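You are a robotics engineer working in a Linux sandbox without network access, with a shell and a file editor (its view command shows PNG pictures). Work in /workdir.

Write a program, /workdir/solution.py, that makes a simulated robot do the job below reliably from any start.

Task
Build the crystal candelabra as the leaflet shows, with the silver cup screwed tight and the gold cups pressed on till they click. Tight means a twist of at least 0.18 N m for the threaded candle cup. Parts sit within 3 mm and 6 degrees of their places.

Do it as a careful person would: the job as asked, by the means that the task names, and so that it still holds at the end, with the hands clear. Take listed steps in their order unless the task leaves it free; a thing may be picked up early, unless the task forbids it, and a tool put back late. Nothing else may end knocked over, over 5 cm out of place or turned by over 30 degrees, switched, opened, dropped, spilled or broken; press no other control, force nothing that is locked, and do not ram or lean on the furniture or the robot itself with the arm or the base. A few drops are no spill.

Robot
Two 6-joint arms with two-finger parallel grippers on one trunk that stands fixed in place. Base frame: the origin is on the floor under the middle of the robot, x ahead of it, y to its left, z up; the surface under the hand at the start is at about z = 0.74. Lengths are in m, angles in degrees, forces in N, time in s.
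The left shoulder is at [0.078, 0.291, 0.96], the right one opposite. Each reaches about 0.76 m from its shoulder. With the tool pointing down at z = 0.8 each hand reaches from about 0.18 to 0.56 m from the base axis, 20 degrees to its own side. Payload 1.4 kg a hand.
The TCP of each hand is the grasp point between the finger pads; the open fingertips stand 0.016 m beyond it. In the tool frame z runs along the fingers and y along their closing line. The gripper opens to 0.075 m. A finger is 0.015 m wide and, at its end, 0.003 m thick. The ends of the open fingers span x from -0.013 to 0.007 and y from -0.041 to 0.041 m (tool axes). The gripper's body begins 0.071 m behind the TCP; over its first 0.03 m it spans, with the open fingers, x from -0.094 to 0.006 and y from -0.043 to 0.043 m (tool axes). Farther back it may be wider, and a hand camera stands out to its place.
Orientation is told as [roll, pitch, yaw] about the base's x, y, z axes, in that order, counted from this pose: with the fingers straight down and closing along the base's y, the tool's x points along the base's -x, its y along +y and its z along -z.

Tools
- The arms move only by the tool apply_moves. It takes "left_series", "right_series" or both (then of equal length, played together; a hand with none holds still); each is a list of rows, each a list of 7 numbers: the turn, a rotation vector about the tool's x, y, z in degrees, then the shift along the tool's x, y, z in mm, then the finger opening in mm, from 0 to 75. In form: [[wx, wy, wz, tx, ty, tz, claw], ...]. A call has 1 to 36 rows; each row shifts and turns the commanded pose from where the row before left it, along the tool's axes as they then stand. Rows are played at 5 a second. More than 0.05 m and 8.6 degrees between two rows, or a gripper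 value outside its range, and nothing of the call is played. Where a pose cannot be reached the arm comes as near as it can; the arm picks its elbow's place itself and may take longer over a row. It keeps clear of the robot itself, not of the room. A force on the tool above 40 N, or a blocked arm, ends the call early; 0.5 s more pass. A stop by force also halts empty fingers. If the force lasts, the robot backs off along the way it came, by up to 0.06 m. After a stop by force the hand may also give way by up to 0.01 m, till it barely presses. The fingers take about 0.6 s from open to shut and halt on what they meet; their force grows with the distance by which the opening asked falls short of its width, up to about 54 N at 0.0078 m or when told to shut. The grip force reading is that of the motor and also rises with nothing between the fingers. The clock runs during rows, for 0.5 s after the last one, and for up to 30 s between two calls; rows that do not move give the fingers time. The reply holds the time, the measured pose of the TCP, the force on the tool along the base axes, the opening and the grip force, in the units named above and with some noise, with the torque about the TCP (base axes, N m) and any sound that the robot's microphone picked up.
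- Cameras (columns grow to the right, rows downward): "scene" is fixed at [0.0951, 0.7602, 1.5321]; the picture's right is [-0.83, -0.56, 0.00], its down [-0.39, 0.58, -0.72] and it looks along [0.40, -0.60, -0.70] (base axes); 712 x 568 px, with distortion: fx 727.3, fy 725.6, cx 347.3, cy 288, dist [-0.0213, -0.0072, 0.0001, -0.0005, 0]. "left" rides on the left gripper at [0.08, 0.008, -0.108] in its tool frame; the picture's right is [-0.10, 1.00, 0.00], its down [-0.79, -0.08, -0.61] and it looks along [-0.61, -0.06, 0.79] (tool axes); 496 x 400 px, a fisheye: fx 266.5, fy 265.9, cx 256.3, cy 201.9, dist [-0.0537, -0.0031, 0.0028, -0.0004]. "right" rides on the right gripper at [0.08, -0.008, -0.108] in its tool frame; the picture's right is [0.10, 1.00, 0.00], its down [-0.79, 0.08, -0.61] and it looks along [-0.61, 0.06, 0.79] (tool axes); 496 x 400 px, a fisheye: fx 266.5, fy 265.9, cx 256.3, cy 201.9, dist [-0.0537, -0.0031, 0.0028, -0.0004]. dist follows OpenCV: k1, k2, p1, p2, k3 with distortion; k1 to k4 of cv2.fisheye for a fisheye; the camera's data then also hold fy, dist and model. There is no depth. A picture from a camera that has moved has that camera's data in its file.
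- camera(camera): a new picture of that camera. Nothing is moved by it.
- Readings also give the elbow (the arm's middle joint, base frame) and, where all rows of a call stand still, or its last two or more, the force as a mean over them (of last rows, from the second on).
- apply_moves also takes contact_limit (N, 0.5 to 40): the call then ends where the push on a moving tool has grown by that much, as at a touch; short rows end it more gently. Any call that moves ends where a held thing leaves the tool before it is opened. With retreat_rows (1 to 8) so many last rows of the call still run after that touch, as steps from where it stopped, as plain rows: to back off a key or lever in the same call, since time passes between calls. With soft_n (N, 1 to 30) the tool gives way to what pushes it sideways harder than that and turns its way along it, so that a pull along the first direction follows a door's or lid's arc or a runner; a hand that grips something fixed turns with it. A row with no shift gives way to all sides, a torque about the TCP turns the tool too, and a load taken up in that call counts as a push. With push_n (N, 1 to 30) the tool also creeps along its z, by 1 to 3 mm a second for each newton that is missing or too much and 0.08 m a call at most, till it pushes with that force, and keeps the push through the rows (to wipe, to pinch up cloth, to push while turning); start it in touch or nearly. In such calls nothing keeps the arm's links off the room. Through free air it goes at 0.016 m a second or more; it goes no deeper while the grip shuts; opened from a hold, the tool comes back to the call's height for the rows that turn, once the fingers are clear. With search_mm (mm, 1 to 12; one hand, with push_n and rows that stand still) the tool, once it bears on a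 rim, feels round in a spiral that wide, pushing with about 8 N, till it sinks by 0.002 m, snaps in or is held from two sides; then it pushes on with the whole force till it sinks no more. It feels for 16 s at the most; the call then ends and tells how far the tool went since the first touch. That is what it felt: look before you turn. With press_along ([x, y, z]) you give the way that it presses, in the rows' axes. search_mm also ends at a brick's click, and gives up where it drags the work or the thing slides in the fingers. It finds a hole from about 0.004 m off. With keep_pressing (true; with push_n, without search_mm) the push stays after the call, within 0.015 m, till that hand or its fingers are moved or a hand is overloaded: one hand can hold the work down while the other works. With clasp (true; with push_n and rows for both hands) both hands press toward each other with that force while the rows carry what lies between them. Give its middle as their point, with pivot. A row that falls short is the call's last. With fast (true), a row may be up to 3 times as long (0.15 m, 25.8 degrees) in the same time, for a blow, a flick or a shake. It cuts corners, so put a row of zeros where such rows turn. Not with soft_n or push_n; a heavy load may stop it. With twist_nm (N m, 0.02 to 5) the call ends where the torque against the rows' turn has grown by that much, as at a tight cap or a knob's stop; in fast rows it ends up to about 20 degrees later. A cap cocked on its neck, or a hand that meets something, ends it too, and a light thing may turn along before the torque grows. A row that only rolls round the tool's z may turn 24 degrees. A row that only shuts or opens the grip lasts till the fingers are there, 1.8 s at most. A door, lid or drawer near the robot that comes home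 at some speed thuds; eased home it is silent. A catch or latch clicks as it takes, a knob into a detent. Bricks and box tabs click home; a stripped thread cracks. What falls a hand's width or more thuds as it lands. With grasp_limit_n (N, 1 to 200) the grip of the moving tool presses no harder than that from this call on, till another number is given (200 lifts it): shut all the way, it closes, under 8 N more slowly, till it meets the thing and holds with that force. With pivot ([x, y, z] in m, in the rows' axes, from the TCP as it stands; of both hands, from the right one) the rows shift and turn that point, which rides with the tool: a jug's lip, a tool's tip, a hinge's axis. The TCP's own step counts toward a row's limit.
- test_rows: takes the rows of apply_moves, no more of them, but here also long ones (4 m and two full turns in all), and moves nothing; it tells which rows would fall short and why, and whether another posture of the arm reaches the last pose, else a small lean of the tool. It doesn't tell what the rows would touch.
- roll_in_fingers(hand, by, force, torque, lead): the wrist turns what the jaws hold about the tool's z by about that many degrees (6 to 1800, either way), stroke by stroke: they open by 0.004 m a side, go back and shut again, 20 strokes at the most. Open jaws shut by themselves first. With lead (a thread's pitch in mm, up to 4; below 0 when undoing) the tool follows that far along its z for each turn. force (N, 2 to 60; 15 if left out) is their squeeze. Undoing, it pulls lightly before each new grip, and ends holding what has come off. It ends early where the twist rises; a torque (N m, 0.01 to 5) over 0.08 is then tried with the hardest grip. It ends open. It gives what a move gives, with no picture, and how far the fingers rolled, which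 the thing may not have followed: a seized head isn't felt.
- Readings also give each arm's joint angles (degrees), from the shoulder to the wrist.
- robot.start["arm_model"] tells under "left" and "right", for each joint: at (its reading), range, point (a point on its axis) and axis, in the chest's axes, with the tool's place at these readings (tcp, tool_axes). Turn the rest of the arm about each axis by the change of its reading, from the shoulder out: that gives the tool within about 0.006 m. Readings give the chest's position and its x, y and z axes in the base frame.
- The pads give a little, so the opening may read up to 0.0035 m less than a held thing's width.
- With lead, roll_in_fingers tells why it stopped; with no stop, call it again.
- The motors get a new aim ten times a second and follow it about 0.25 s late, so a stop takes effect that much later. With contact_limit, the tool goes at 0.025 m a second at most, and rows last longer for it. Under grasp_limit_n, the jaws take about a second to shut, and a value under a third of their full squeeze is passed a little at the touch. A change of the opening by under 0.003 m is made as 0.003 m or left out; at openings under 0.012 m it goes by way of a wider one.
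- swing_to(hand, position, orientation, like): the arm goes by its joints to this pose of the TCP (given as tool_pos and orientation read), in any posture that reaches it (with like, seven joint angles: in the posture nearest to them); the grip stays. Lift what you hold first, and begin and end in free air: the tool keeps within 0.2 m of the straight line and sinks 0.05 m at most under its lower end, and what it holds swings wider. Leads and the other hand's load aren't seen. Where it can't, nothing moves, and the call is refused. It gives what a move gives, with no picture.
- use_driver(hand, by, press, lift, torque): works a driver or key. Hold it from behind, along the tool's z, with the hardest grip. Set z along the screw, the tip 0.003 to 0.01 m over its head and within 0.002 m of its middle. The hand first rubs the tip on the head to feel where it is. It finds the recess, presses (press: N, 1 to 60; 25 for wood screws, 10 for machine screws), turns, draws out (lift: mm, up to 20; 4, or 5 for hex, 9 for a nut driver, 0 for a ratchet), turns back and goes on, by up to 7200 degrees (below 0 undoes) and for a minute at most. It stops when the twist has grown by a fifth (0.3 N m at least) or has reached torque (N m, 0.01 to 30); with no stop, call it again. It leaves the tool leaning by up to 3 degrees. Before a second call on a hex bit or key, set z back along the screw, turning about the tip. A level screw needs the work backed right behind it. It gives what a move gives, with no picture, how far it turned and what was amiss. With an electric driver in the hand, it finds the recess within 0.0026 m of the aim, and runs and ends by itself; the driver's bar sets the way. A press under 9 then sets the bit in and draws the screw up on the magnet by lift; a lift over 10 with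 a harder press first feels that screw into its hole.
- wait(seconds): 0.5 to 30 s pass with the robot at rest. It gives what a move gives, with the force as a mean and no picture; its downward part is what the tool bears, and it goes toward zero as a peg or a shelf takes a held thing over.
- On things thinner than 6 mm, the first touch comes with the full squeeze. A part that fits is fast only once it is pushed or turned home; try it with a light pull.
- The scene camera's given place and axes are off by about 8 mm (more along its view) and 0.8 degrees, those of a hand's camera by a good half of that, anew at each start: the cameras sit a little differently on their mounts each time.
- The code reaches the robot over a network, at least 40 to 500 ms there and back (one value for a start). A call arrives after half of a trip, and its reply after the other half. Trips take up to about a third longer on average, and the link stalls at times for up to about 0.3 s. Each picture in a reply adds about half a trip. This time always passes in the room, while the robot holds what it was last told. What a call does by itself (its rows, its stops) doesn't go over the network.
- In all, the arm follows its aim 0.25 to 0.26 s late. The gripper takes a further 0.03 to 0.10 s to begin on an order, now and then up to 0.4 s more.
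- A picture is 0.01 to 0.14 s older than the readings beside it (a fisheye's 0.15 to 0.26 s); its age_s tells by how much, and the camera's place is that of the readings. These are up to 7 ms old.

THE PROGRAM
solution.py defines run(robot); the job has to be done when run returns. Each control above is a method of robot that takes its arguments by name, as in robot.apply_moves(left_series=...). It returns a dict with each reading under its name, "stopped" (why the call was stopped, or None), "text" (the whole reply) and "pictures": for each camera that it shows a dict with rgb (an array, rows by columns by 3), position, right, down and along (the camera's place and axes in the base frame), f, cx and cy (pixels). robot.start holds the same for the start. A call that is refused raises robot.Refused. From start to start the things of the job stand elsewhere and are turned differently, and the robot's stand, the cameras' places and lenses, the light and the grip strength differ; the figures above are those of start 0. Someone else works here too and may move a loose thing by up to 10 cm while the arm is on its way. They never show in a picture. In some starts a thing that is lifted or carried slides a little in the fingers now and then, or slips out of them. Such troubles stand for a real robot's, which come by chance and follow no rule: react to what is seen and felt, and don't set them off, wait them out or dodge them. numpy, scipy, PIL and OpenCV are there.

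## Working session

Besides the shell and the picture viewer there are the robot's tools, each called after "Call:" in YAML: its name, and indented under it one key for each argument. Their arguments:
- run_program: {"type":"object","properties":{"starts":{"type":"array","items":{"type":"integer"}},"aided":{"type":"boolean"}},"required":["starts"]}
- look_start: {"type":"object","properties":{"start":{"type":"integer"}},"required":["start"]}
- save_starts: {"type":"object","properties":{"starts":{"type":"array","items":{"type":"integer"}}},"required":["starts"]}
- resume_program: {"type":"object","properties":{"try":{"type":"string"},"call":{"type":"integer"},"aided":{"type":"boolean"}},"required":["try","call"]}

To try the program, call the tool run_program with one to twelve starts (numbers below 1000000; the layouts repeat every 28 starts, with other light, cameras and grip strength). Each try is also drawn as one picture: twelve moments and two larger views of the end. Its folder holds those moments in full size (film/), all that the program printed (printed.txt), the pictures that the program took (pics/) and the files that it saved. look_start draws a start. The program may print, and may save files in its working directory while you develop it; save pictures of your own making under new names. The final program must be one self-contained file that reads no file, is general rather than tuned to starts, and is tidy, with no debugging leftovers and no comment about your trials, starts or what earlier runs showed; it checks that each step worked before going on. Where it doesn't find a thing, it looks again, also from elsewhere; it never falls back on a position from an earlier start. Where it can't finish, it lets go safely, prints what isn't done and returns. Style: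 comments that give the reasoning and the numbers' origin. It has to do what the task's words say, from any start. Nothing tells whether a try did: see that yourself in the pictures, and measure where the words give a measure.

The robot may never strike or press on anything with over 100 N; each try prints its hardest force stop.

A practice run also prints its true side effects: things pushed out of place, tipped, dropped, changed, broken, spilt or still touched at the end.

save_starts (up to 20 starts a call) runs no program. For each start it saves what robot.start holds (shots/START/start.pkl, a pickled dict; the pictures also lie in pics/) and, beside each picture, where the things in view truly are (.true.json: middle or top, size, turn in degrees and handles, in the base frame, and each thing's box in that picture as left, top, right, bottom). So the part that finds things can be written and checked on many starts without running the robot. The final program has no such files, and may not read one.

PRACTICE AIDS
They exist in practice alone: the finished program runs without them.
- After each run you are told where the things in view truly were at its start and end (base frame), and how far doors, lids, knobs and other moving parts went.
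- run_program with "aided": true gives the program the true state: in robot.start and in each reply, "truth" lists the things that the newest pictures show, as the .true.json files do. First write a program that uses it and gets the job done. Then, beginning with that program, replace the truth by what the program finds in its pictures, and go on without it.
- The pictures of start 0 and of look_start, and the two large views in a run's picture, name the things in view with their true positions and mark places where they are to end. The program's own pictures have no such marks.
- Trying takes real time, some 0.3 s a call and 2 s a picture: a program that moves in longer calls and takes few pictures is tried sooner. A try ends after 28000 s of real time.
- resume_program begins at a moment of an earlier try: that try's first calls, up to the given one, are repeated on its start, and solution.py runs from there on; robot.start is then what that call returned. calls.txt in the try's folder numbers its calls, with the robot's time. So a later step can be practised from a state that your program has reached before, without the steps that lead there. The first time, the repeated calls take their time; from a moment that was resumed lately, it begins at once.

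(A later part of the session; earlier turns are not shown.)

```bash
cd /workdir; cat src/45_calib.py src/47_chart.py
```

```text
def find_features(picture):
    """SIFT points off the gripper, as rays in the camera's axes and unit descriptors."""
    grey = cv2.cvtColor(picture.rgb, cv2.COLOR_RGB2GRAY)
    mask = cv2.erode(picture.free.astype(np.uint8), np.ones((9, 9), np.uint8))
    points, looks = cv2.SIFT_create(contrastThreshold=0.02).detectAndCompute(grey, mask)
    if len(points) < 2:
        return np.zeros((0, 3)), np.zeros((0, 128), np.float32)
    # Large blobs shift with the viewpoint. OpenCV's SIFT reads a quarter pixel too far.
    small = np.array([p.size < 6 for p in points])
    rays = picture.local_rays(np.array([p.pt for p in points]) - 0.25)
    return rays[small], np.sqrt(looks / looks.sum(1, keepdims=True))[small]


def match_features(a, b):
    """Index pairs that choose each other clearly and agree on one relative camera pose."""
    (rays_a, looks_a), (rays_b, looks_b) = a, b
    none = np.zeros((0, 2), int)
    if min(len(rays_a), len(rays_b)) < 15:
        return none
    alike = looks_a @ looks_b.T
    best = alike.argmax(1)
    second, first = (1 - np.partition(alike, -2, axis=1)[:, -2:]).T
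    # Lowe's ratio test of 0.8, on squared distances.
    i = np.nonzero((alike.argmax(0)[best] == np.arange(len(best))) & (first < 0.64 * second))[0]
    if len(i) < 15:
        return none
    u, v = rays_a[i], rays_b[best[i]]
    _, good = cv2.findEssentialMat(u[:, :2] / u[:, 2:], v[:, :2] / v[:, 2:], np.eye(3), cv2.RANSAC, 0.999, 0.004)
    return none if good is None or good.sum() < 15 else np.c_[i, best[i]][good[:, 0] > 0]


class Calibration:
    """Bundle adjustment of the arms' errors on whatever points the pictures share."""

    # What the model leaves unexplained in a single picture (play in the joints).
    PLAY = np.r_[[0.07 * DEG] * 3, [0.15 * MM] * 3]

    def __init__(self, models):
        self.models, self.pictures, self.features, self.matches = models, [], [], []

    def add(self, picture):
        features = find_features(picture)
        self.matches += [(len(self.features), k, match_features(features, known))
                         for k, known in enumerate(self.features)]
        self.pictures.append(picture)
        self.features.append(features)

    def tracks(self):
        """Chains of matched points, one per picture at most, as (picture, track, ray) arrays."""
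        chain = {}
        for i, k, pairs in sorted(self.matches, key=lambda m: -len(m[2])):
            for a, b in pairs.tolist():
                one, two = chain.setdefault((i, a), {i: a}), chain.setdefault((k, b), {k: b})
                if one is not two and not one.keys() & two.keys():
                    one.update(two)
                    chain.update({seen: one for seen in two.items()})
        chains = [c for c in {id(c): c for c in chain.values()}.values() if len(c) >= 3]
        seen = [(i, n, self.features[i][0][a]) for n, c in enumerate(chains) for i, a in c.items()]
        if len(chains) < 100:
            raise Trouble("the pictures share too few points to calibrate the arms")
        return [np.array(column) for column in zip(*seen)]

    def solve(self, rough=20.0):
        """Fit the errors; `rough` is how many pixels the present model may be off."""
        shot, track, local = self.tracks()
        count, points, each = len(self.pictures), track.max() + 1, len(ArmModel.USUAL)
        focal = self.pictures[0].focal[0]
        nudges, weight, far = np.zeros((count, 6)), np.ones(len(shot)), np.ones(len(shot))
        prior = np.r_[ArmModel.SCATTER, ArmModel.SCATTER, np.tile(self.PLAY, count)] ** -2.0

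        def total(index, size, values):
            out = np.zeros((size,) + values.shape[1:])
            np.add.at(out, index, values)
            return out

        # The tolerance shrinks step by step, so that wrong matches drop out as the model improves.
        for tolerance in np.r_[np.geomspace(rough, 0.7, 14), [0.7] * 4]:
            eye = np.array([p.camera.p for p in self.pictures])[shot]
            ray = np.einsum("nij,nj->ni", np.array([p.camera.R for p in self.pictures])[shot], local)
            for _ in range(2):
                across = (np.eye(3) - ray[:, :, None] * ray[:, None]) * (weight / far**2)[:, None, None]
                place = np.linalg.solve(total(track, points, across) + 1e-9 * np.eye(3),
                                        total(track, points, across @ eye[..., None]))[..., 0]
                far = np.maximum(norm(place[track] - eye), 0.1)
            to = unit(place[track] - eye)
            miss = (to - ray) * focal
            weight = (1 + (norm(miss) / tolerance) ** 2) ** -2.0 * (far > 0.1) + 1e-6
            by_point = (np.eye(3) - to[:, :, None] * to[:, None]) * (focal / far)[:, None, None]
            J = np.concatenate([skew(ray) * focal, -by_point, by_point], 2)
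            weighted = J.transpose(0, 2, 1) * (weight * 2 / tolerance**2)[:, None, None]
            H, g = weighted @ J, (weighted @ miss[..., None])[..., 0]
            # Eliminate the points (Schur complement), which leaves six unknowns a picture.
            cross = np.zeros((count, 6, points, 3))
            cross[shot, :, track] = H[:, :6, 6:]
            inner = np.linalg.inv(total(track, points, H[:, 6:, 6:]) + 0.01 * np.eye(3))
            through = (cross.reshape(-1, points, 3).swapaxes(0, 1) @ inner).swapaxes(0, 1).reshape(6 * count, -1)
            S = -through @ cross.reshape(6 * count, -1).T
            b = total(shot, count, g[:, :6]).ravel() - through @ total(track, points, g[:, 6:]).ravel()
            # Those follow from the errors of the picture's arm and from its own play.
            T = np.c_[np.zeros((6 * count, 2 * each)), np.eye(6 * count)]
            for i, (picture, own) in enumerate(zip(self.pictures, total(shot, count, H[:, :6, :6]))):
                rows, first = slice(6 * i, 6 * i + 6), each * HANDS.index(picture.hand)
                S[rows, rows] += own
                T[rows, first:first + each] = picture.model.camera_slopes(picture.read, picture.torque)
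            now = np.concatenate([self.models[h].errors - ArmModel.USUAL for h in HANDS] + [nudges.ravel()])
            step = -np.linalg.solve(T.T @ S @ T + np.diag(prior), T.T @ b + prior * now)
            for k, hand in enumerate(HANDS):
                self.models[hand].set(self.models[hand].errors + step[each * k:each * (k + 1)])
            nudges += step[2 * each:].reshape(-1, 6)
            for picture, nudge in zip(self.pictures, nudges):
                picture.place(nudge)
        # With the right errors, half of the points are met within some 0.3 pixels.
        if np.median(norm(miss)) > 1.5:
            raise Trouble("the pictures do not agree on the arms' errors")


# ======================================================================================
# Finding things on the table
# ======================================================================================

MAT_EDGE = 0.27  # the grey mat begins somewhat nearer than this; before it the table is bare wood
OBLONG = (CROSS_ARM, EMPTY_BLOCK, CANDLE_BLOCK)
# The colours of things, the main one first, as `tints` gives them (red over green, green over blue).
GOLD, DULL_GOLD, WOOD, GREY = (0.25, 0.72), (0.18, 0.5), (0.31, 0.4), (0, 0)
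COLOURS = {FOOT: [GOLD], CROSS_ARM: [GOLD, DULL_GOLD], RING: [DULL_GOLD, GOLD], GOLD_CUP: [DULL_GOLD, GOLD],
           EMPTY_BLOCK: [WOOD], CANDLE_BLOCK: [WOOD], DISH: [GREY], LARGE_BALL: [GREY], SILVER_CUP: [(0.12, 0.03)],
           SMALL_BALL: [(0.44, -0.12)], DROP: [(0.28, -0.44), (0.12, -0.2), GOLD, DULL_GOLD], CANDLE: [(0.3, -0.05)]}


def disc(radius):
    return cv2.getStructuringElement(cv2.MORPH_ELLIPSE, (2 * radius + 1, 2 * radius + 1))


def tints(picture):
    """Per pixel: brightness, red over green, green over blue (logarithms) and edge strength, less those of the mat."""
    mix = np.array([[1 / 3, 1 / 3, 1 / 3], [1, -1, 0], [0, 1, -1]], np.float32)
    logs = np.log(cv2.GaussianBlur(picture.rgb.astype(np.float32), (0, 0), 0.7) + 8) @ mix.T
    slope = np.sqrt(sum((cv2.Scharr(logs, cv2.CV_32F, *d) ** 2).sum(2) for d in ((1, 0), (0, 1)))) / 32
    values = np.dstack([logs, cv2.GaussianBlur(slope, (0, 0), 1.5)])
    # Most of what lies in the arms' reach is bare mat.
    pixels = picture.project(grid(np.arange(0.25, 0.65, 0.01), np.arange(-0.55, 0.55, 0.01), [TABLE]))
    shown = sample(picture.free, pixels, cv2.INTER_NEAREST) > 0
    return values - np.median(sample(values, pixels[shown]) if shown.sum() > 50 else values[picture.free > 0], 0)


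def oddness(values):
    """How little such tints look like the mat or a shadow on it: from 1 on, something is there.

    Each bound lies just over what the mat's own grain and the soft edges of shadows give.
    """
    return np.maximum.reduce([values[..., 3] / 0.035, norm(values[..., 1:3]) / 0.07, values[..., 0] / 0.35])


def resting(shape, tilt, yaw):
    """The pose in which a shape rests on the table with its middle over the origin."""
    R = about(2, yaw) @ about(1, tilt)
    return Pose(R, np.r_[-(R @ shape.middle)[:2], TABLE - (shape.hull @ R[2]).min()])


class Chart:
    """The table from above, as most of the pictures that look past the known bodies agree on it.

    Each cell holds the tints there and the slant of the lines of sight (x and y per height).
    `barred` marks cells that an earlier chart has shown to lie under some wide thing.
    """

    CELL, LEVEL = 2 * MM, TABLE + 8 * MM
    CELLS = grid(np.arange(0.14, 0.86, CELL), np.arange(-0.76, 0.76, CELL), [LEVEL])[:, :, 0]

    def __init__(self, pictures, known, barred=False):
        self.pictures, self.barred = pictures, barred
        views = [self.view(picture, known) for picture in pictures]
        middle = np.maximum(sum(shown for shown, _ in views) - 1, 0) // 2
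        self.values = np.zeros(middle.shape + (6,), np.float32)
        layers = np.empty((len(views),) + middle.shape, np.float16)
        for channel in range(6):  # one at a time, to spare memory
            layers.fill(np.nan)
            for layer, (shown, values) in zip(layers, views):
                layer[shown] = values[:, channel]
            layers.sort(0)
            self.values[..., channel] = np.nan_to_num(np.take_along_axis(layers, middle[None], 0)[0])

    def view(self, picture, known):
        """The cells that a picture shows, and its values for them."""
        way = picture.camera.p - self.CELLS
        shown = norm(way[..., :2]) < 1.4 * way[..., 2]  # flatter views smear a thing over the cells behind it
        pixels = picture.project(self.CELLS[shown])
        free = sample(picture.blank(picture.free.copy(), known + picture.others), pixels, cv2.INTER_NEAREST) > 0
        shown[shown] = free
        values = np.c_[sample(tints(picture), pixels[free]), way[shown][:, :2] / way[shown][:, 2:]]
        return shown, values.astype(np.float16)

    def footprint(self, body):
        """The cells under a body that stands over the origin, on a square round it."""
        half = int(body.shape.radius / self.CELL) + 7
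        mask = np.zeros((2 * half + 1, 2 * half + 1), np.uint8)
        for solid in body.shape.solids:
            dots = (body.pose @ solid.creases[0])[:, 1::-1] / self.CELL + half
            cv2.fillConvexPoly(mask, cv2.convexHull((dots * 4).astype(np.int32)), 1, shift=2)
        return mask

    def erase(self, body, margin=12 * MM):
        """Make the chart show bare mat where a known body is."""
        near = norm(self.CELLS - body.middle) < body.shape.radius + margin
        near[near] = body.distance(self.CELLS[near]) < margin
        self.values[near, :4] = 0

    def wide(self):
        """The cells of the mat under things wider than any small part (76 mm or more), such as the leaflet."""
        odd = (oddness(self.values) > 0.6) & (self.CELLS[..., 0] > MAT_EDGE)
        return self.barred | (cv2.dilate(cv2.erode(odd.astype(np.uint8), disc(19)), disc(21)) > 0)

    def seeds(self, shape, tilt, count):
        """The likeliest places of a shape that rests with this tilt: how likely, and the poses worth trying there."""
        odd = np.clip(oddness(self.values), 0, 1)
        alike = [np.exp(-0.5 * (norm(self.values[..., 1:3] - colour) / 0.13) ** 2) * odd
                 for colour in np.float32(COLOURS[shape])]
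        # Its main colour has to be near, and it is no piece of something much wider than itself.
        evidence = np.minimum(np.max(alike, 0), cv2.dilate(alike[0], disc(11)))
        if shape not in OBLONG and shape is not FOOT:
            evidence *= ~self.wide()
        yaws = np.arange(0, 180, 5) if shape in OBLONG else np.arange(0, 360, 20) if tilt % 180 else [0]
        bodies = [Body(shape, resting(shape, tilt * DEG, yaw * DEG)) for yaw in yaws]
        maps, seeds = np.empty((len(yaws),) + odd.shape, np.float32), []
        for k, inside in enumerate(map(self.footprint, bodies)):
            beside = cv2.dilate(inside, disc(6)) - cv2.dilate(inside, disc(3))
            maps[k] = cv2.filter2D(evidence, -1, inside / inside.sum() - 0.8 * beside / beside.sum())
        # What stands higher than the chart's level shows too far from the cameras.
        places = self.CELLS[..., :2] + self.values[..., 4:] * (min(bodies[0].middle[2], TABLE + 30 * MM) - self.LEVEL)
        best = maps.max(0) * ((from_shoulder(places) < 0.79) & (places[..., 0] > 0.17))  # within the arms' reach
        while len(seeds) < count and best.max() > 0.12:
            apart = norm(self.CELLS - self.CELLS[np.unravel_index(best.argmax(), best.shape)])
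            near, at = maps[:, apart < 9 * MM], places[apart < 9 * MM]
            good = np.nonzero(near.max(1) >= (1 if shape in OBLONG else 0.75) * near.max())[0]
            seeds.append((best.max(), [bodies[k].pose.shifted(np.r_[at[near[k].argmax()], 0]) for k in good]))
            best[apart < max(28 * MM, 0.6 * shape.radius)] = 0
        return seeds

    def clutter(self):
        """Surface dots of whatever else stands on the mat, as high as no two pictures show the mat behind it."""
        odd = cv2.morphologyEx((oddness(self.values) > 1).astype(np.uint8), cv2.MORPH_OPEN, disc(3))
        odd = ndimage.binary_fill_holes(odd & (self.CELLS[..., 0] > MAT_EDGE))[::4, ::4]
        heights = np.arange(2, 320, 8) * MM
        points = (self.CELLS[::4, ::4] * [1, 1, 0])[:, :, None] + UP * (TABLE + heights[:, None])
        through = np.zeros((odd.sum(), len(heights)))
        for picture in self.pictures:
            bare = picture.blank(picture.free & (oddness(tints(picture)) < 0.6), picture.others)
            below = points[odd][..., 2] < picture.camera.p[2] - 0.03
            through += below * sample(cv2.erode(bare, disc(1)), picture.project(points[odd]), cv2.INTER_NEAREST)
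        solid = np.zeros(points.shape[:3], bool)
        solid[odd] = np.logical_and.accumulate(through < 2, 1)
        return points[solid & ~ndimage.binary_erosion(solid, border_value=1)]


def best_views(body, pictures, others, count):
    """The pictures that show most of a body."""
    dots = body.dots()[::max(1, len(body.shape.dots) // 24)]
    worth = []
    for picture in pictures:
        shown = dots[sample(picture.free, picture.project(dots), cv2.INTER_NEAREST) > 0]
        if len(shown):
            shown = shown[~hidden(shown + UP * 8 * MM, picture.camera.p, others + picture.others)]
        worth.append(len(shown) / norm(picture.camera.p - body.middle) ** 2)
    return [pictures[k] for k in np.argsort(worth)[::-1][:count] if worth[k] > 0]


def on_table(bodies, shift, spin, rise=0.0):
    """A guess for a body that, with all that it bears, may have been shifted and turned on the table."""
    upright = bodies[0].shape not in OBLONG and abs(bodies[0].pose.axis[2]) > 0.99
    return Guess(bodies, freedom([shift, shift, rise], 0, 0 if upright else spin))


def try_poses(shape, poses, pictures, others, rise=0.0):
    """Fit a shape from the most promising of these poses; returns the best guess, with its score."""
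    views = best_views(Body(shape, poses[0]), pictures, others, 8)
    shift, spin = (9 * MM, 3 * DEG) if shape in OBLONG else (5 * MM, 7 * DEG)
    guesses = [on_table([Body(shape, pose)], shift, spin, max(rise - 1.5 * MM, 0)) for pose in poses]
    if len(guesses) > 5:
        guesses = sorted(guesses, key=lambda guess: -search(guess, views[:5], others, 400, 1.5))[:5]
    for k, rough in enumerate(guesses):
        search(rough, views, others, 600, 1.5)
        guesses[k] = on_table(rough.bodies, 2 * MM, spin / 2, rise)
        search(guesses[k], views, others, 600)
        fit([guesses[k]], views, others)
    return max(guesses, key=lambda guess: guess.score)
```

```bash
cd /workdir; cat src/50_motion.py src/55_grips.py | cut -c1-125 | head -c 29500
```

```text
# ======================================================================================
# Keeping clear of things, and moving an arm
# ======================================================================================

JOINT_LEVERS = np.array([0.5, 0.5, 0.45, 0.25, 0.2, 0.14])  # about how far the hand is from each axis
WIDE_OPEN = 75 * MM
SHORT_OF_REACH = "held back by its reach"


class Obstacles:
    """Surface dots to keep clear of, sorted into cells so that most can be ruled out at once."""

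    def __init__(self, dots):
        dots = np.concatenate([[(0, 0, -1.0)], *dots])
        cells, index, self.counts = np.unique(np.floor(dots / (16 * MM)) @ [1, 1e3, 1e6],
                                              return_inverse=True, return_counts=True)
        self.dots, self.firsts = dots[np.argsort(index)], np.cumsum(self.counts) - self.counts
        low, high = np.minimum.reduceat(self.dots, self.firsts), np.maximum.reduceat(self.dots, self.firsts)
        self.centres, self.radii = (low + high) / 2, norm(high - low) / 2

    def gap(self, body, within):
        """The body's distance from the dots at each of its poses, told only up to `within`."""
        poses = body.pose[...]
        gaps, middles, reach = np.full(len(poses.p), within), poses @ body.shape.middle, body.shape.radius + within
        beyond = np.maximum(middles.min(0, initial=9) - self.centres, self.centres - middles.max(0, initial=-9)).max(1)
        cells = np.nonzero(beyond < self.radii + reach)[0]
        pose, cell = np.nonzero(cdist(middles, self.centres[cells]) < self.radii[cells] + reach)
        cell = cells[cell]
        rough = body.shape.distance(poses[pose].local(self.centres[cell]))
        np.minimum.at(gaps, pose, rough + self.radii[cell])
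        near = (rough - self.radii[cell] < gaps[pose]) & (gaps[pose] > 0)
        pose, cell = pose[near], cell[near]
        counts = self.counts[cell]
        dot = np.repeat(self.firsts[cell] - np.cumsum(counts) + counts, counts) + np.arange(counts.sum())
        pose = np.repeat(pose, counts)
        np.minimum.at(gaps, pose, body.shape.distance(poses[pose].local(self.dots[dot])))
        return gaps


def height(body):
    """How far the body's lowest point is above the table."""
    return body.pose.p[..., 2] + (body.pose.R[..., 2, :] @ body.shape.hull.T).min(-1) - TABLE


def off_trunk(body):
    """How far a body is from where the controller would hold it off the robot itself.

    It keeps about 0.025 m from a bench (x up to 0.153, z up to 0.855), from the arms' stands on that
    (0.054 m round each first axis, z up to 1.005) and from the mast between them (0.03 m round x = -0.05).
    """
    corners = body.pose.p[..., None, :] + body.shape.corners @ body.pose.R.swapaxes(-1, -2)
    x, y, z = np.moveaxis(corners, -1, 0)
    bench = np.hypot(np.maximum(x - 0.153, 0), np.maximum(z - 0.855, 0))
    stand = np.hypot(np.maximum(from_shoulder(corners) - 0.054, 0), np.maximum(z - 1.005, 0))
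    return np.minimum.reduce([bench, stand, np.hypot(x + 0.05, y) - 0.03]).min(-1) - 0.022


def ways_out(tool):
    """Directions in which an open hand may leave what stands between its fingers."""
    level = unit(tool.axis * [1, 1, 0] - 0.01 * tool.R[:, 0])
    return unit(np.array([-tool.axis, UP - tool.axis, UP, -level, 0.3 * UP - level]))


def joint_line(a, b, step):
    """Postures from a (left out) to b, so that no part of the arm moves much more than a step between two."""
    count = max(1, math.ceil(norm((b - a) * JOINT_LEVERS) / step))
    return a + (b - a) * (np.arange(1, count + 1) / count)[:, None]


class Arm:
    """One arm in true coordinates, with the part that it holds."""

    def __init__(self, rig, hand):
        self.rig, self.hand, self.model = rig, hand, ArmModel(hand)
        self.aim, self.claw = self.read, WIDE_OPEN
        # The part in the fingers, its pose in the tool frame, the grip that was meant, and the gap that it gave.
        self.held = self.in_hand = self.grip = self.width = None
        self.load = NO_LOAD  # what the command makes up for
        self.shunned = np.zeros((0, 6))  # postures in which the present step has failed
        self.nudge = np.zeros(6)  # the turn and shift by which its camera is known to be off, until it moves

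    @property
    def other(self):
        return self.rig.arms[OTHER[self.hand]]

    def reading(self, name):
        return np.asarray(self.rig.reading[f"{self.hand}_{name}"], float)

    @property
    def read(self):
        """The tool's pose as the motors tell it."""
        roll, pitch, yaw = self.reading("orientation") * DEG
        return Pose(about(2, yaw) @ about(1, pitch) @ about(0, roll) @ np.diag([-1.0, 1, -1]), self.reading("tool_pos"))

    @property
    def q(self):
        """The true joint angles."""
        read = inverse(self.model.stated, self.read)
        return self.model.true_joints(read, self.model.torque(read, self.load))

    @property
    def tool(self):
        return forward(self.model.base, self.q)

    @property
    def gap(self):
        return float(self.reading("finger_gap"))

    def joints(self, tool):
        return inverse(self.model.base, tool)

    def bodies(self, q=None, gap=None, cargo=None):
        """Fingers, palm, camera, links and any cargo (a body in the tool frame), now or at the given postures."""
        q = self.q if q is None else q
        origins, axes = link_frames(self.model.base, q)
        links = [Body(shape, Pose(axes[..., k, :, :], origins[..., k, :])) for k, shape in LINK_SHAPES.items()]
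        gap = gap if gap is not None else self.gap if self.held else self.claw
        tool = forward(self.model.base, q)
        return gripper(self.hand, tool, gap) + links + ([Body(cargo.shape, tool @ cargo.pose)] if cargo else [])

    def clearance(self, q, obstacles, gap=None, cargo=None, within=0.03, table=True):
        """For each posture, how far the arm and its cargo are from table, trunk and obstacles."""
        bodies = self.bodies(q, gap, cargo)
        clear = np.minimum.reduce([height(body) for body in bodies if table] + [np.full(len(q), within)]
                                  + [off_trunk(body) for body in bodies[:4] + bodies[6:]])
        for body in bodies:
            live = np.nonzero(clear > 0)[0]
            clear[live] = np.minimum(clear[live], obstacles.gap(Body(body.shape, body.pose[live]), within))
        return clear

    @property
    def cargo(self):
        return self.held and Body(self.held.shape, self.in_hand)

    def has_room(self, q, obstacles, margin):
        """Whether the arm can take all of these postures, and keeps a margin from things in them."""
        q = q.reshape(-1, 6)
        return self.model.slack(q).min() > 1 * DEG and self.clearance(q, obstacles, cargo=self.cargo).min() > margin

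    def route(self, goal, obstacles, margin=18 * MM):
        """A free way to a posture: straight if it can be, else over a roadmap whose legs are checked on demand."""
        if self.model.slack(goal) < -0.5 * DEG:
            raise NoWay(f"out of reach of the {self.hand} arm")
        ends = np.array([self.q, goal])
        room = self.clearance(ends, obstacles, cargo=self.cargo)
        room -= 0.3 * np.abs(room)

        def free(q):
            # Near an end that is itself close to something, the margin is only built up gradually.
            need = (room + cdist(q * JOINT_LEVERS, ends * JOINT_LEVERS) ** 2 / 1.5).min(1)
            return self.clearance(q, obstacles, cargo=self.cargo, within=margin) >= np.minimum(need, margin)

        nodes, random = ends, np.random.default_rng(0)
        blocked, known = {}, set()
        for spread in (0, 0.15, 0.3, 0.6):
            if spread:  # more postures, scattered round the straight way and rather above it
                more = ends[0] + (ends[1] - ends[0]) * random.uniform(-0.1, 1.1, (150, 1)).clip(0, 1)
                more += random.normal(0, spread, more.shape) - np.array([0, 1, 0.5, -1, 0, 0]) * spread
                # The way out of a tight place is mostly straight back or up.
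                for tool in (forward(self.model.base, end) for end in ends if len(nodes) == 2):
                    out = ways_out(tool)[:, None] * np.array([0.03, 0.06, 0.11])[:, None]
                    more = np.r_[self.joints(tool.shifted(np.r_[out.reshape(-1, 3), out[:, 2] + 0.1 * UP])), more]
                more = more[self.model.slack(more) > 1 * DEG]
                nodes = np.r_[nodes, more[free(more)][:80]]
            cost, hands = cdist(nodes * JOINT_LEVERS, nodes * JOINT_LEVERS) + 0.05, forward(self.model.base, nodes).p
            legs, news = hands - hands[:, None], list(blocked.items())
            for _ in range(80):
                # Legs that take the hand past a place where another leg was blocked are tried later.
                for (i, k), place in news:
                    share = np.clip((legs * (place - hands)[:, None]).sum(2) / (norm(legs) ** 2 + 1e-9), 0, 1)
                    cost += 0.08 * np.exp(-(norm((hands - place)[:, None] + share[..., None] * legs) / 0.04) ** 2)
                    cost[i, k] = cost[k, i] = np.inf
                before, path = dijkstra(cost, indices=1, return_predecessors=True)[1], [0]
                if before[0] < 0:
                    break
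                while path[-1] != 1:
                    path.append(before[path[-1]])
                for leg in zip(path, path[1:]):
                    if leg not in known:
                        line = joint_line(nodes[leg[0]], nodes[leg[1]], 12 * MM)
                        if len(hits := line[~free(line)]):
                            news = [(leg, forward(self.model.base, hits[len(hits) // 2]).p)]
                            blocked.update(news)
                            break
                    known.add(leg)
                else:
                    return nodes[path]
        if margin > 5 * MM:  # the calibrated arm is good to some 3 mm
            return self.route(goal, obstacles, 0.45 * margin)
        raise NoWay(f"no free way for the {self.hand} arm")

    def rows(self, aims):
        """Rows that take the commanded pose through these poses."""
        claw = float(np.clip(self.claw, 0, WIDE_OPEN) / MM)
        return [[*np.r_[rotvec(last.R.T @ aim.R) / DEG, last.local(aim.p) / MM].tolist(), claw]
                for last, aim in zip([self.aim] + aims, aims)]

    def play(self, aims, **options):
        """Command these poses in turn; returns why the move ended early, if it did."""
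        steps, self.nudge = [], np.zeros(6)
        for last, aim in zip([self.aim] + aims, aims):
            move = aim.minus(last)
            count = 1 + int(max(norm(move[:3]) / (8.5 * DEG), norm(move[3:]) / (49 * MM)))  # the most for one row
            steps += [last.plus(move * k / count) for k in range(1, count)] + [aim]
        for some in (steps[first:first + 36] for first in range(0, len(steps), 36)):  # a call takes 36 rows
            stopped = self.rig.call("apply_moves", **{f"{self.hand}_series": self.rows(some)}, **options)
            text = self.rig.reading["text"]
            stopped = stopped or (SHORT_OF_REACH if "out of reach" in text else None)
            self.aim = self.command(self.q, self.load) if stopped else some[-1]
            if stopped and self.held:
                self.rig.call("wait", seconds=1)  # if the part is gone, the fingers shut meanwhile
            self.rig.check_hands()
            if stopped or "leant on" in text:
                return stopped or "leaning on something"
        return None

    def command(self, q, load):
        """What to ask of the soft joints so that they come to rest at q under this load."""
        lead = load_torque(self.model.base, q, load) / STIFFNESS
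        return forward(self.model.stated, self.model.read_joints(q, load) - lead)

    @property
    def lag(self):
        """How far the tool trails its command for other reasons than its load: friction, or a touch."""
        return self.aim.minus(self.command(self.q, self.load))

    def follow(self, nodes):
        """Travel through these postures, at some two thirds of what a row may do."""
        # The commanded pose is only known by adding up rows; on average it has no lag.
        self.aim = self.aim.plus(-0.3 * self.lag)
        legs = [joint_line(a, b, 2 * MM) for a, b in zip(nodes, nodes[1:])]
        corners = np.cumsum([len(leg) for leg in legs]) - 1
        dense, aims, last = self.command(np.concatenate(legs), self.load), [], self.aim
        for k in range(corners[-1] + 1):
            move = dense[k].minus(last)
            if k in corners or norm(move[:3]) > 7 * DEG or norm(move[3:]) > 35 * MM:
                aims.append(last := dense[k])
        if stopped := self.play(aims + [last]):
            raise Blocked(f"the {self.hand} arm was {stopped}")

    def line(self, start, goal, step=10 * MM):
        """Postures on the straight line from one tool pose (left out) to another."""
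        move = goal.minus(start)
        count = max(1, math.ceil(norm(move[3:]) / step), math.ceil(norm(move[:3]) / (5 * DEG)))
        return self.joints(start.plus(move * (np.arange(1, count + 1) / count)[:, None]))

    def glide(self, goal, step=10 * MM, load=None):
        """Move the tool straight to a pose, keeping its present lag; a new load is taken up first."""
        lag, load, aims = self.lag, self.load if load is None else load, []
        ramp = int(norm(load[:3] - self.load[:3]) / 3)  # 3 N a row
        for k in range(ramp):
            force = self.load[:3] + (load[:3] - self.load[:3]) * (k + 1) / (ramp + 1)
            aims.append(self.command(self.q, np.r_[force, load[3:]]).plus(lag))
        q = self.line(self.tool, goal, step)
        if self.model.slack(q).min() < -1 * DEG:
            raise Trouble(f"out of reach of the {self.hand} arm")
        line, self.load = self.command(q, load).plus(lag), load
        if (stopped := self.play(aims + [line[k] for k in [*range(len(q)), -1]])) not in (None, SHORT_OF_REACH):
            raise Blocked(f"the {self.hand} arm was {stopped}")

    def come_to(self, goal, step, within, tries):
        """Move the tool straight to a pose, and work off what friction leaves of that, which is 3 mm at most."""
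        for _ in range(tries):
            self.glide(goal, step)
            if (short := norm(goal.p - self.tool.p)) > 6 * MM:
                raise Blocked(f"the {self.hand} hand is held back by {short / MM:.0f} mm")
            if short < within:
                break

    def approach(self, goal, way, step=10 * MM):
        """Bring the open hand onto a thing from this offset, with a halt halfway; if it meets anything it goes back."""
        start = self.tool
        try:
            self.come_to(goal.shifted(way / 2), step, 0, 1)
            self.come_to(goal, step, 1.2 * MM, 4)
        except Blocked:
            self.relax()
            self.glide(start)
            raise

    def weight(self, share=1.0):
        """The load of the part in the fingers."""
        weight, middle = WEIGHTS[self.held.shape]
        return np.r_[-UP * weight * share, self.in_hand @ (UP * middle * MM)]

    def relax(self):
        """Stop pressing on whatever the hand touches."""
        self.play([self.command(self.q, self.load)])

    def set_claw(self, opening, **options):
        self.claw = opening
        return self.play([self.aim], **options)



# ======================================================================================
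# Choosing grips. Costs are in no unit: up to about 1 is comfortable, 3 is just possible.
# ======================================================================================

SPINS = np.arange(36) * 10 * DEG
# Spots on the pad (x, z in the tool frame, mm) that may bear on a part, and what each costs: the
# nearer to the fingertips, the less pad there is round it.
PAD_SPOTS = (((-2, 1), 0.0), ((0, 6), 0.1), ((1, 9.5), 0.3), ((3, 11.5), 0.6), ((3, 13), 1.2))
# Where each part can be gripped: place (mm), width there (mm), heading of the fingers' plane, and
# whether the part can be put into its seat that way.
HOLDS = {
    FOOT: [((0, 0, 138), 7, 0, True)],
    LARGE_BALL: [((0, 0, 17), 41, 0, True)],
    SMALL_BALL: [((0, 0, 15), 35, 0, True)],
    RING: [((0, 0, 8), 27.5, 0, True)],
    DISH: [((0, 0, 8.5), 53.6, 0, True)],
    CANDLE: [((0, 0, 66), 20.4, 0, True), ((0, 0, 42), 20.4, 0, True)],
    DROP: [((0, 0, 52.5), 16, 0, True), ((0, 0, 27), 8.4, 0, False)],
    GOLD_CUP: [((0, 0, 25), 29, 0, True), ((0, 0, 4), 18, 0, False)],
    SILVER_CUP: [((0, 0, 31), 29, 0, True), ((0, 0, 7), 18, 0, False)],
    CROSS_ARM: [((0, -32, 8), 11, 90, True), ((0, -32, 8), 11, -90, True),
                ((-32, 0, 8), 11, 0, False), ((-32, 0, 8), 11, 180, False)]}
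# Where a part can be pinched just to move it about: from and to which height (mm), its width there (mm),
# and how far from square to its axis the fingers may close (degrees).
PINCHES = {DROP: [(52, 53, 16, 35), (18, 40, 8.4, 50), (27, 36, 8.4, 80)], LARGE_BALL: [(16, 22, 41, 40)],
           SMALL_BALL: [(14, 19, 35, 40)], RING: [(6, 9, 27.5, 15)], DISH: [(7, 9, 53.6, 8)],
           CANDLE: [(30, 75, 20.4, 25)], GOLD_CUP: [(18, 30, 29, 40)], SILVER_CUP: [(24, 36, 29, 40)]}
FLOOR = 1.2 * MM  # how near to the table the open fingertips may be planned

# A way to hold a part: the tool's pose in the part's frame, the place that is gripped and its width, the spot of
# the pads that bears on it, and a cost. The pitch is 0 with the fingers pointing down the part's axis and grows
# as they lean forward. `seats` tells whether the part can be seated that way, `square` whether it is no mere pinch.
Grip = collections.namedtuple("Grip", "tool place width spot cost pitch seats square")
Grip.__hash__, Grip.__eq__ = object.__hash__, object.__eq__
# A grip at one place: the tool's pose there, the offset from which the hand comes, how far the fingers are
# open, and how much higher than that pose it has to begin for the open fingers to clear the table.
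Reach = collections.namedtuple("Reach", "cost arm part grip tool way opening lift")


def square_grip(hold, pitch, spot, cost):
    """The grip on one of a part's holds with this pitch (degrees) and spot of the pads (mm)."""
    place, width, heading, seats = hold
    R, place, spot = attitude(heading * DEG, pitch * DEG), np.array(place) * MM, np.array([spot[0], 0, spot[1]]) * MM
    return Grip(Pose(R, place - R @ spot), place, width * MM, spot, cost, pitch, seats, True)


@functools.cache
def grips_of(shape):
    """The grips in which the fingers close on the intended place and the part stays off the palm."""
    def fits(grip):
        gaps = [body.distance(shape.dots).min() for body in gripper("left", grip.tool, grip.width + 2 * MM)]
        return min(gaps[:2]) > 0 and min(gaps[2:]) > 4 * MM

    grips = (square_grip(hold, pitch, *spot)
             for hold in HOLDS[shape] for pitch in range(-180, 180, 6) for spot in PAD_SPOTS)
    return list(filter(fits, grips))


def strain(arm, q, spare=0.0):
    """A cost for postures near the end of an arm's range; inf when out of reach, or with less than this to spare."""
    slack = arm.model.slack(q) - spare
    return np.where(slack > 2 * DEG, np.maximum(1 - slack / (14 * DEG), 0) ** 2 * 1.5, np.inf)


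def crowding(clear, least=1.5 * MM):
    """A cost for passing close to things."""
    return np.where(clear > least, np.maximum(1 - clear / (9 * MM), 0) ** 2 * 2, np.inf)


def finger_height(tools, opening):
    return np.minimum(*[height(finger) for finger in gripper("left", tools, opening)[:2]])


def confinement(arm, tool, opening, obstacles):
    """A cost for a tool pose in a pocket, such as under the cross arm, by the narrows on the best way out."""
    if arm.clearance(arm.joints(tool)[None], obstacles, opening, within=20 * MM, table=False)[0] > 18 * MM:
        return 0.0
    q = arm.joints(tool.shifted(ways_out(tool)[:, None] * np.array([15, 30, 45, 60, 85, 110])[:, None] * MM))
    ok, clear = arm.model.slack(q) > 1 * DEG, np.zeros(q.shape[:2])
    clear[ok] = arm.clearance(q[ok], obstacles, opening, within=20 * MM, table=False)
    return min(2 * crowding(np.minimum.accumulate(clear, 1)[clear > 18 * MM].max(initial=0) - 4 * MM), 4)


def ranked(arm, tools, cost, opening, obstacles, kind=None, band=0.0, putting=False):
    """Add to the costs of tool poses what it takes an arm to get there and away.

    Gives (cost, index, offset to come from) for the best pose of each kind, as far as it is within `band`
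    of the best of all, cheapest first. Checking for room is slow, so it is done for promising poses only.
    """
    q, kind = arm.joints(tools), np.zeros(len(cost), int) if kind is None else kind
    # The wrist should be turned no further than need be, above all where the work is fine.
    # There it also has to be able to right a part that sits a few degrees off in the fingers.
    cost = cost + strain(arm, q, 2 * DEG * putting) + (0.4 if putting else 0.15) * np.nan_to_num(q[:, 4:] ** 2).sum(1)
    cost += 3 * np.exp(-(cdist(np.nan_to_num(q) * JOINT_LEVERS, arm.shunned * JOINT_LEVERS) / 0.1) ** 2).sum(1)
    todo, best, found = np.nonzero(np.isfinite(cost))[0], np.full(kind.max(initial=0) + 1, np.inf), {}
    over = [height(body) for body in gripper(arm.hand, tools[todo], opening[todo])]
    cost[todo] += crowding(over[2]) + crowding(over[3] - 2 * MM)
    cost[todo[np.minimum(*over[:2]) < 0.99 * FLOOR]] = np.inf
    todo, batch = todo[np.argsort(cost[todo])], 60
    while len(todo := todo[cost[todo] < np.minimum(best[kind[todo]], best.min() + band)]):
        some, todo, batch = todo[:batch], todo[batch:], min(2 * batch, 1000)
        cost[some] += crowding(arm.clearance(q[some], obstacles, opening[some], within=9 * MM, table=False))
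        some = some[cost[some] < np.minimum(best[kind[some]], best.min() + band)]
        back = -tools.axis[some, None]
        up = np.broadcast_to(UP, back.shape)
        ways = 30 * MM * up if putting else 40 * MM * unit(np.concatenate([up + back, up, back], 1))
        path = arm.joints(tools[some, None, None].shifted(ways[:, :, None] * np.array([0.25, 0.6, 1])[:, None]))
        trip = strain(arm, path)
        ok = np.isfinite(trip)
        gaps = np.broadcast_to(opening[some, None, None], ok.shape)[ok]
        trip[ok] += crowding(arm.clearance(path[ok], obstacles, gaps, within=9 * MM, table=False))
        trip = trip.max(2) + 0.05 * np.arange(ways.shape[1])
        totals, ways = cost[some] + 0.5 * trip.min(1), ways[np.arange(len(some)), trip.argmin(1)]
        for i in np.argsort(totals):
            k, total = some[i], totals[i]
            if not putting and total < min(best[kind[k]], best.min() + band):
                total += confinement(arm, tools[k].shifted(ways[i]), opening[k], obstacles)
            if total < best[kind[k]]:
                best[kind[k]], found[kind[k]] = total, (total, k, ways[i])
    return sorted(entry for entry in found.values() if entry[0] <= best.min() + band)


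def spins_for(part, grips):
    """The turns about a part's own axis at which each grip is worth trying (turns x grips)."""
    if abs(part.pose.axis[2]) > 0.98:
        return SPINS[::18, None] if part.shape is CROSS_ARM else SPINS[:, None]
    # On a part that lies, the fingers close level at just two turns.
    up, across = part.pose.R[2], np.array([grip.tool.R[:, 1] for grip in grips])
    middle = math.atan2(up[1], up[0]) - np.arctan2(across[:, 1], across[:, 0])
    return np.array([middle + (side * 90 + bank) * DEG for side in (1, -1) for bank in (0, -10, 10, -20, 20)])


def reaches(arm, part, costs, obstacles, band=0.0, putting=False):
    """How an arm can grip a part where it is or is to be put, cheapest first; `costs` has the grips to try."""
    grips = list(costs)
    if not grips:
        return []
    spins, kind = (a.ravel() for a in np.broadcast_arrays(spins_for(part, grips), np.arange(len(grips))))
    tools = part.pose @ spun(spins) @ Pose.stack([grip.tool for grip in grips])[kind]
    cost = np.array(list(costs.values()))[kind] + 3 * np.abs(tools.R[:, 2, 1])  # the fingers should close level
    opening = np.minimum(np.array([grip.width for grip in grips])[kind] + (10 if putting else 15) * MM, WIDE_OPEN)
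    return [Reach(total, arm, part, grips[kind[k]], tools[k], way, opening[k], 0.0)
            for total, k, way in ranked(arm, tools, cost, opening, obstacles, kind, band, putting)]


def pinch(arm, part, obstacles, random):
    """The best of many random pinches, for a part that lies too far or too near to something for a square grip.

    The fingers may close aslant to the part, which then turns between them, and on a slope; the lower
    fingertip then sweeps the table while the hand comes down.
    """
    rows, best, chosen = np.array(PINCHES[part.shape], float), None, None
    ahead = math.atan2(*(part.middle - arm.model.base.p)[1::-1])
    for round_ in range(18):
        if round_ % 3 and chosen is not None:  # two rounds in three stay near the best so far
            scatter = random.normal(0, 0.03, (10000, 8)) * random.uniform(0.2, 1.5, (10000, 1))
            numbers = (chosen + scatter).clip(0, 0.999)
        elif best and (best.cost < 3.5 or round_ > 9):
            break
        else:
            numbers = random.random((200000, 8))
        row, along, heading, lean, roll, inward, across, spare = numbers.T
        low, high, width, most = (rows[(row * len(rows)).astype(int)] * [MM, MM, MM, DEG]).T
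        heading = (heading - 0.5) * 240 * DEG
        R = attitude(ahead + heading, lean * 68 * DEG, heading + (roll - 0.5) * 280 * DEG)
        slant, slope = np.abs(np.arcsin(R[:, :, 1] @ part.pose.axis)), np.abs(np.arcsin(R[:, 2, 1]))
        # The spot lies 2 to 12 mm in from the pad's end, and the pad widens from 9 mm there at 45 degrees.
        inward, spare = (2 + 10 * inward**2) * MM, (7 + 11 * spare) * MM
        across = 2 * MM + across * (4 * MM + inward)
        depth = np.minimum.reduce([inward, across, (9 * MM + inward - across) * 0.7])
        spot, place = np.c_[7 * MM - across, 0 * across, 16 * MM - inward], UP * (low + (high - low) * along)[:, None]
        tools = Pose(R, part.pose @ place - apply(R, spot))
        live = np.nonzero((slant < most) & (slope < 40 * DEG) & np.isfinite(arm.joints(tools)).all(1))[0]
        live = live[finger_height(tools[live], width[live] - 1 * MM) > 0.5 * MM]
        # A slender part that lies aslant between the pads, which are some 12 mm wide there, needs more room.
        opening = (width + spare + 12 * MM * np.sin(slant)) / np.cos(slant) if part.shape is DROP else width + spare
        opening = np.minimum(opening[live], WIDE_OPEN)
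        lift = np.maximum(FLOOR - finger_height(tools[live], opening), 0)
        # The very end of the pads squeezes a stout part out more easily than a slender one.
        shallow = np.where(width > 10 * MM, 4.5, 3) * MM / depth
        cost = ((slant / (45 * DEG)) ** 2 + (slope / (30 * DEG)) ** 2 + shallow**2 + (8 * MM / spare) ** 2)[live]
        cost += (lift / (9 * MM)) ** 2
        cost[cost > (best.cost if best else np.inf)] = np.inf
        for total, i, way in ranked(arm, tools[live].shifted(UP * lift[:, None]), cost, opening, obstacles):
            if not best or total < best.cost:
                k = live[i]
                grip = Grip(part.pose.inv() @ tools[k], place[k], width[k], spot[k], cost[i], None, False, False)
                best, chosen = Reach(total, arm, part, grip, tools[k], way, opening[i], lift[i]), numbers[k]
        if not best and len(live):
            # Far out, the hand has to lean to reach the part, but not so much that its camera meets the table.
            camera = height(Body(CAMERA[arm.hand], tools[live]))
            chosen = numbers[live[np.argmax(np.minimum(camera / MM, arm.model.slack(arm.joints(tools[live])) / DEG))]]
    return best


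def cheapest(options):
    """The option whose first entry, its cost, is least; None if there is none."""
    return min(filter(None, options), key=lambda option: option[0], default=None)
```

```bash
cd /workdir; cat src/50_motion.py src/55_grips.py | tail -c +29400; cat src/60_rig.py
```

```text
# ======================================================================================
# The robot with what it knows of the table
# ======================================================================================

TALL = (FOOT, CANDLE_BLOCK)  # what an arm could run into if it had been moved


class Part(Body):
    """A thing of the kit."""

    def __init__(self, shape, pose=None, host=None):
        super().__init__(shape, pose)
        self.host, self.built = host, False  # the thing that bears it, and whether it is in its final place
        self.place, self.fast = None, False  # where that is on the host, and whether it is pressed or screwed on
        self.score, self.misses = 0.35, 0  # how well its edges showed when it was found, and how often it was missed
        self.home = None  # the pose and the host that it had before it was taken or missed
        self.riders = []  # while it is lost: what it bears, and where

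    def __str__(self):
        return self.shape.name

    def veil(self):
        """Dots as high as a tall thing stands, over all the places that it may have been moved to (0.1 m away)."""
        top = max((place @ part.shape.hull)[:, 2].max() for part, place in self.riders + [(self, placed(0 * UP))])
        dots = grid(*[np.arange(-0.3, 0.3, 0.015)] * 2, [0]).reshape(-1, 3)
        return dots[norm(dots) < 0.13 + 0.1 * bool(self.riders)] + np.r_[self.pose.p[:2], TABLE + top]


class Rig:
    """The two arms, the things whose places are known, and those that are lost."""

    def __init__(self, robot):
        self.robot, self.reading = robot, robot.start
        self.arms = {hand: Arm(self, hand) for hand in HANDS}
        self.parts, self.lost = [], []
        self.clutter = np.zeros((0, 3))  # surface dots of all else that stands on the table
        self.heard, self.at_rest = "", False
        self.attempt = None  # the arm and the posture last chosen for a grip
        self.random = np.random.default_rng(0)  # one stream for all searches, so that a second try differs

    def call(self, control, **arguments):
        """Use a control of the robot and keep its readings; returns why it was stopped, if it was."""
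        try:
            self.reading = getattr(self.robot, control)(**arguments)
        except self.robot.Refused as refusal:
            raise Trouble(f"a move was refused ({refusal})") from refusal
        self.heard, self.at_rest = self.heard + str(self.reading.get("heard", "")), control == "wait"
        return self.reading["stopped"]

    def check_hands(self):
        """Carry the held parts along with the hands; fingers that have shut have lost theirs."""
        for arm in self.arms.values():
            if part := arm.held:
                part.pose = arm.tool @ arm.in_hand
                if arm.gap < 3 * MM:
                    arm.held = None
                    self.lose(part)
                    raise Slip(f"the {part} slipped out of the {arm.hand} hand")

    def rest(self):
        """Let the arms stop creeping, since a picture is up to 0.26 s older than the readings that place it."""
        if not self.at_rest:
            if self.call("wait", seconds=0.5):  # a stop makes the measured pose the commanded one
                for arm in self.arms.values():
                    arm.aim = arm.command(arm.q, arm.load)
            self.check_hands()

    def picture(self, arm):
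        self.rest()
        data = self.robot.camera(camera=arm.hand)["pictures"][arm.hand]
        picture = Picture(data, arm.model, arm.gap, arm.other.bodies(), arm.load)
        picture.place(arm.nudge)
        return picture

    def others(self, *parts):
        return [part for part in self.parts if part not in parts]

    def family(self, part):
        """The part with all that sits on it."""
        return [part] + [member for child in self.parts if child.host is part for member in self.family(child)]

    def lose(self, part):
        """Count a part, with all that it bears, as no longer known."""
        family = self.family(part)
        part.riders = [(rider, part.pose.inv() @ rider.pose) for rider in family[1:]]
        self.parts, self.lost = self.others(*family), self.lost + [part]

    def regain(self, part, pose, host=None):
        """Count a lost part as found at this pose."""
        part.pose, part.host = pose, host
        for rider, place in part.riders:
            rider.pose = pose @ place
        self.parts += [part] + [rider for rider, _ in part.riders]
        self.lost.remove(part)
        self.clutter = self.clutter[part.distance(self.clutter) > 15 * MM]

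    def obstacles(self, arm=None, but=(), more=()):
        """What stands on the table and, for a given arm, the other arm too."""
        bodies = self.others(*but, *[a.held for a in self.arms.values()]) + list(more)
        if arm:
            bodies += arm.other.bodies() + [part for part in [arm.other.held] if part and part not in but]
        return Obstacles([self.clutter] + self.veils() + [body.dots() for body in bodies])

    def veils(self):
        return [part.veil() for part in self.lost if part.pose and part.shape in TALL]

    def park(self, arm):
        """Take an arm to its own side, high over the table and clear of the work."""
        side = SIDE[arm.hand]
        rest = arm.joints(Pose(attitude(10 * DEG * side, 25 * DEG), [0.33, 0.38 * side, 1.03]))
        if np.abs(arm.q - rest).max() > 3 * DEG:
            arm.follow(arm.route(rest, self.obstacles(arm)))

    def make_way(self, arm, postures):
        """The other arm steps aside if it is in the way of these postures."""
        near = Obstacles([body.dots() for body in arm.other.bodies()])
        gap = min(near.gap(body, 0.03).min() for body in arm.bodies(postures, cargo=arm.cargo))
        if gap < 0.02 and not arm.other.held:
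            self.park(arm.other)

    def travel(self, arm, q):
        if np.isfinite(q).all():
            self.make_way(arm, joint_line(arm.q, q, 0.03))
        arm.follow(arm.route(q, self.obstacles(arm)))

    def face(self, arm, spot, merit, far, hiding=(), spots=None, keep_off=(), count=10000):
        """Take an arm to the best of many random places from which its camera sees a spot.

        `merit` rates the directions toward the camera and `far` bounds its distance. The bodies in `hiding`
        must leave most of `spots` in sight, and the arm stays clear of those in `keep_off` too.
        """
        random = self.random
        out = unit(random.normal(size=(count, 3)))
        out[:, 2] = np.abs(out[:, 2]) * 1.15 - 0.15
        out, distance = unit(out), random.uniform(*far, count)
        # The spot is to lie in the half of the picture that the fingers leave free.
        tilt = about(0, random.uniform(8, 26, count) * DEG) @ about(1, random.uniform(-35, 35, count) * DEG)
        down = unit(np.cross(out, random.normal(size=(count, 3))))
        R = np.stack([np.cross(down, -out), down, -out], -1) @ tilt.swapaxes(1, 2)
        q = arm.joints(Pose(R, spot + out * distance[:, None]) @ arm.model.mount.inv())
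        cost = strain(arm, q) - merit(out) + 6 * distance + 0.5 * np.nan_to_num(norm((q - arm.q) * JOINT_LEVERS))
        order = np.argsort(cost)[:np.isfinite(cost).sum()]
        obstacles, spots, failed = self.obstacles(arm, more=keep_off), np.array([spot] if spots is None else spots), []
        for some in (order[first:first + 25] for first in range(0, len(order), 25)):
            for k in some[arm.clearance(q[some], obstacles, cargo=arm.cargo) > 22 * MM]:
                new = len(failed) < 4 and all(norm((q[k] - other) * JOINT_LEVERS) > 0.15 for other in failed)
                if new and hidden(spots, spot + out[k] * distance[k], hiding).mean() < 0.3:
                    try:
                        return self.travel(arm, q[k])
                    except NoWay:
                        failed.append(q[k])
        if count > 10000:
            raise Trouble(f"the {arm.hand} camera has no view of the work")
        return self.face(arm, spot, merit, (far[0], 1.4 * far[1]), hiding, spots, keep_off, 60000)
```

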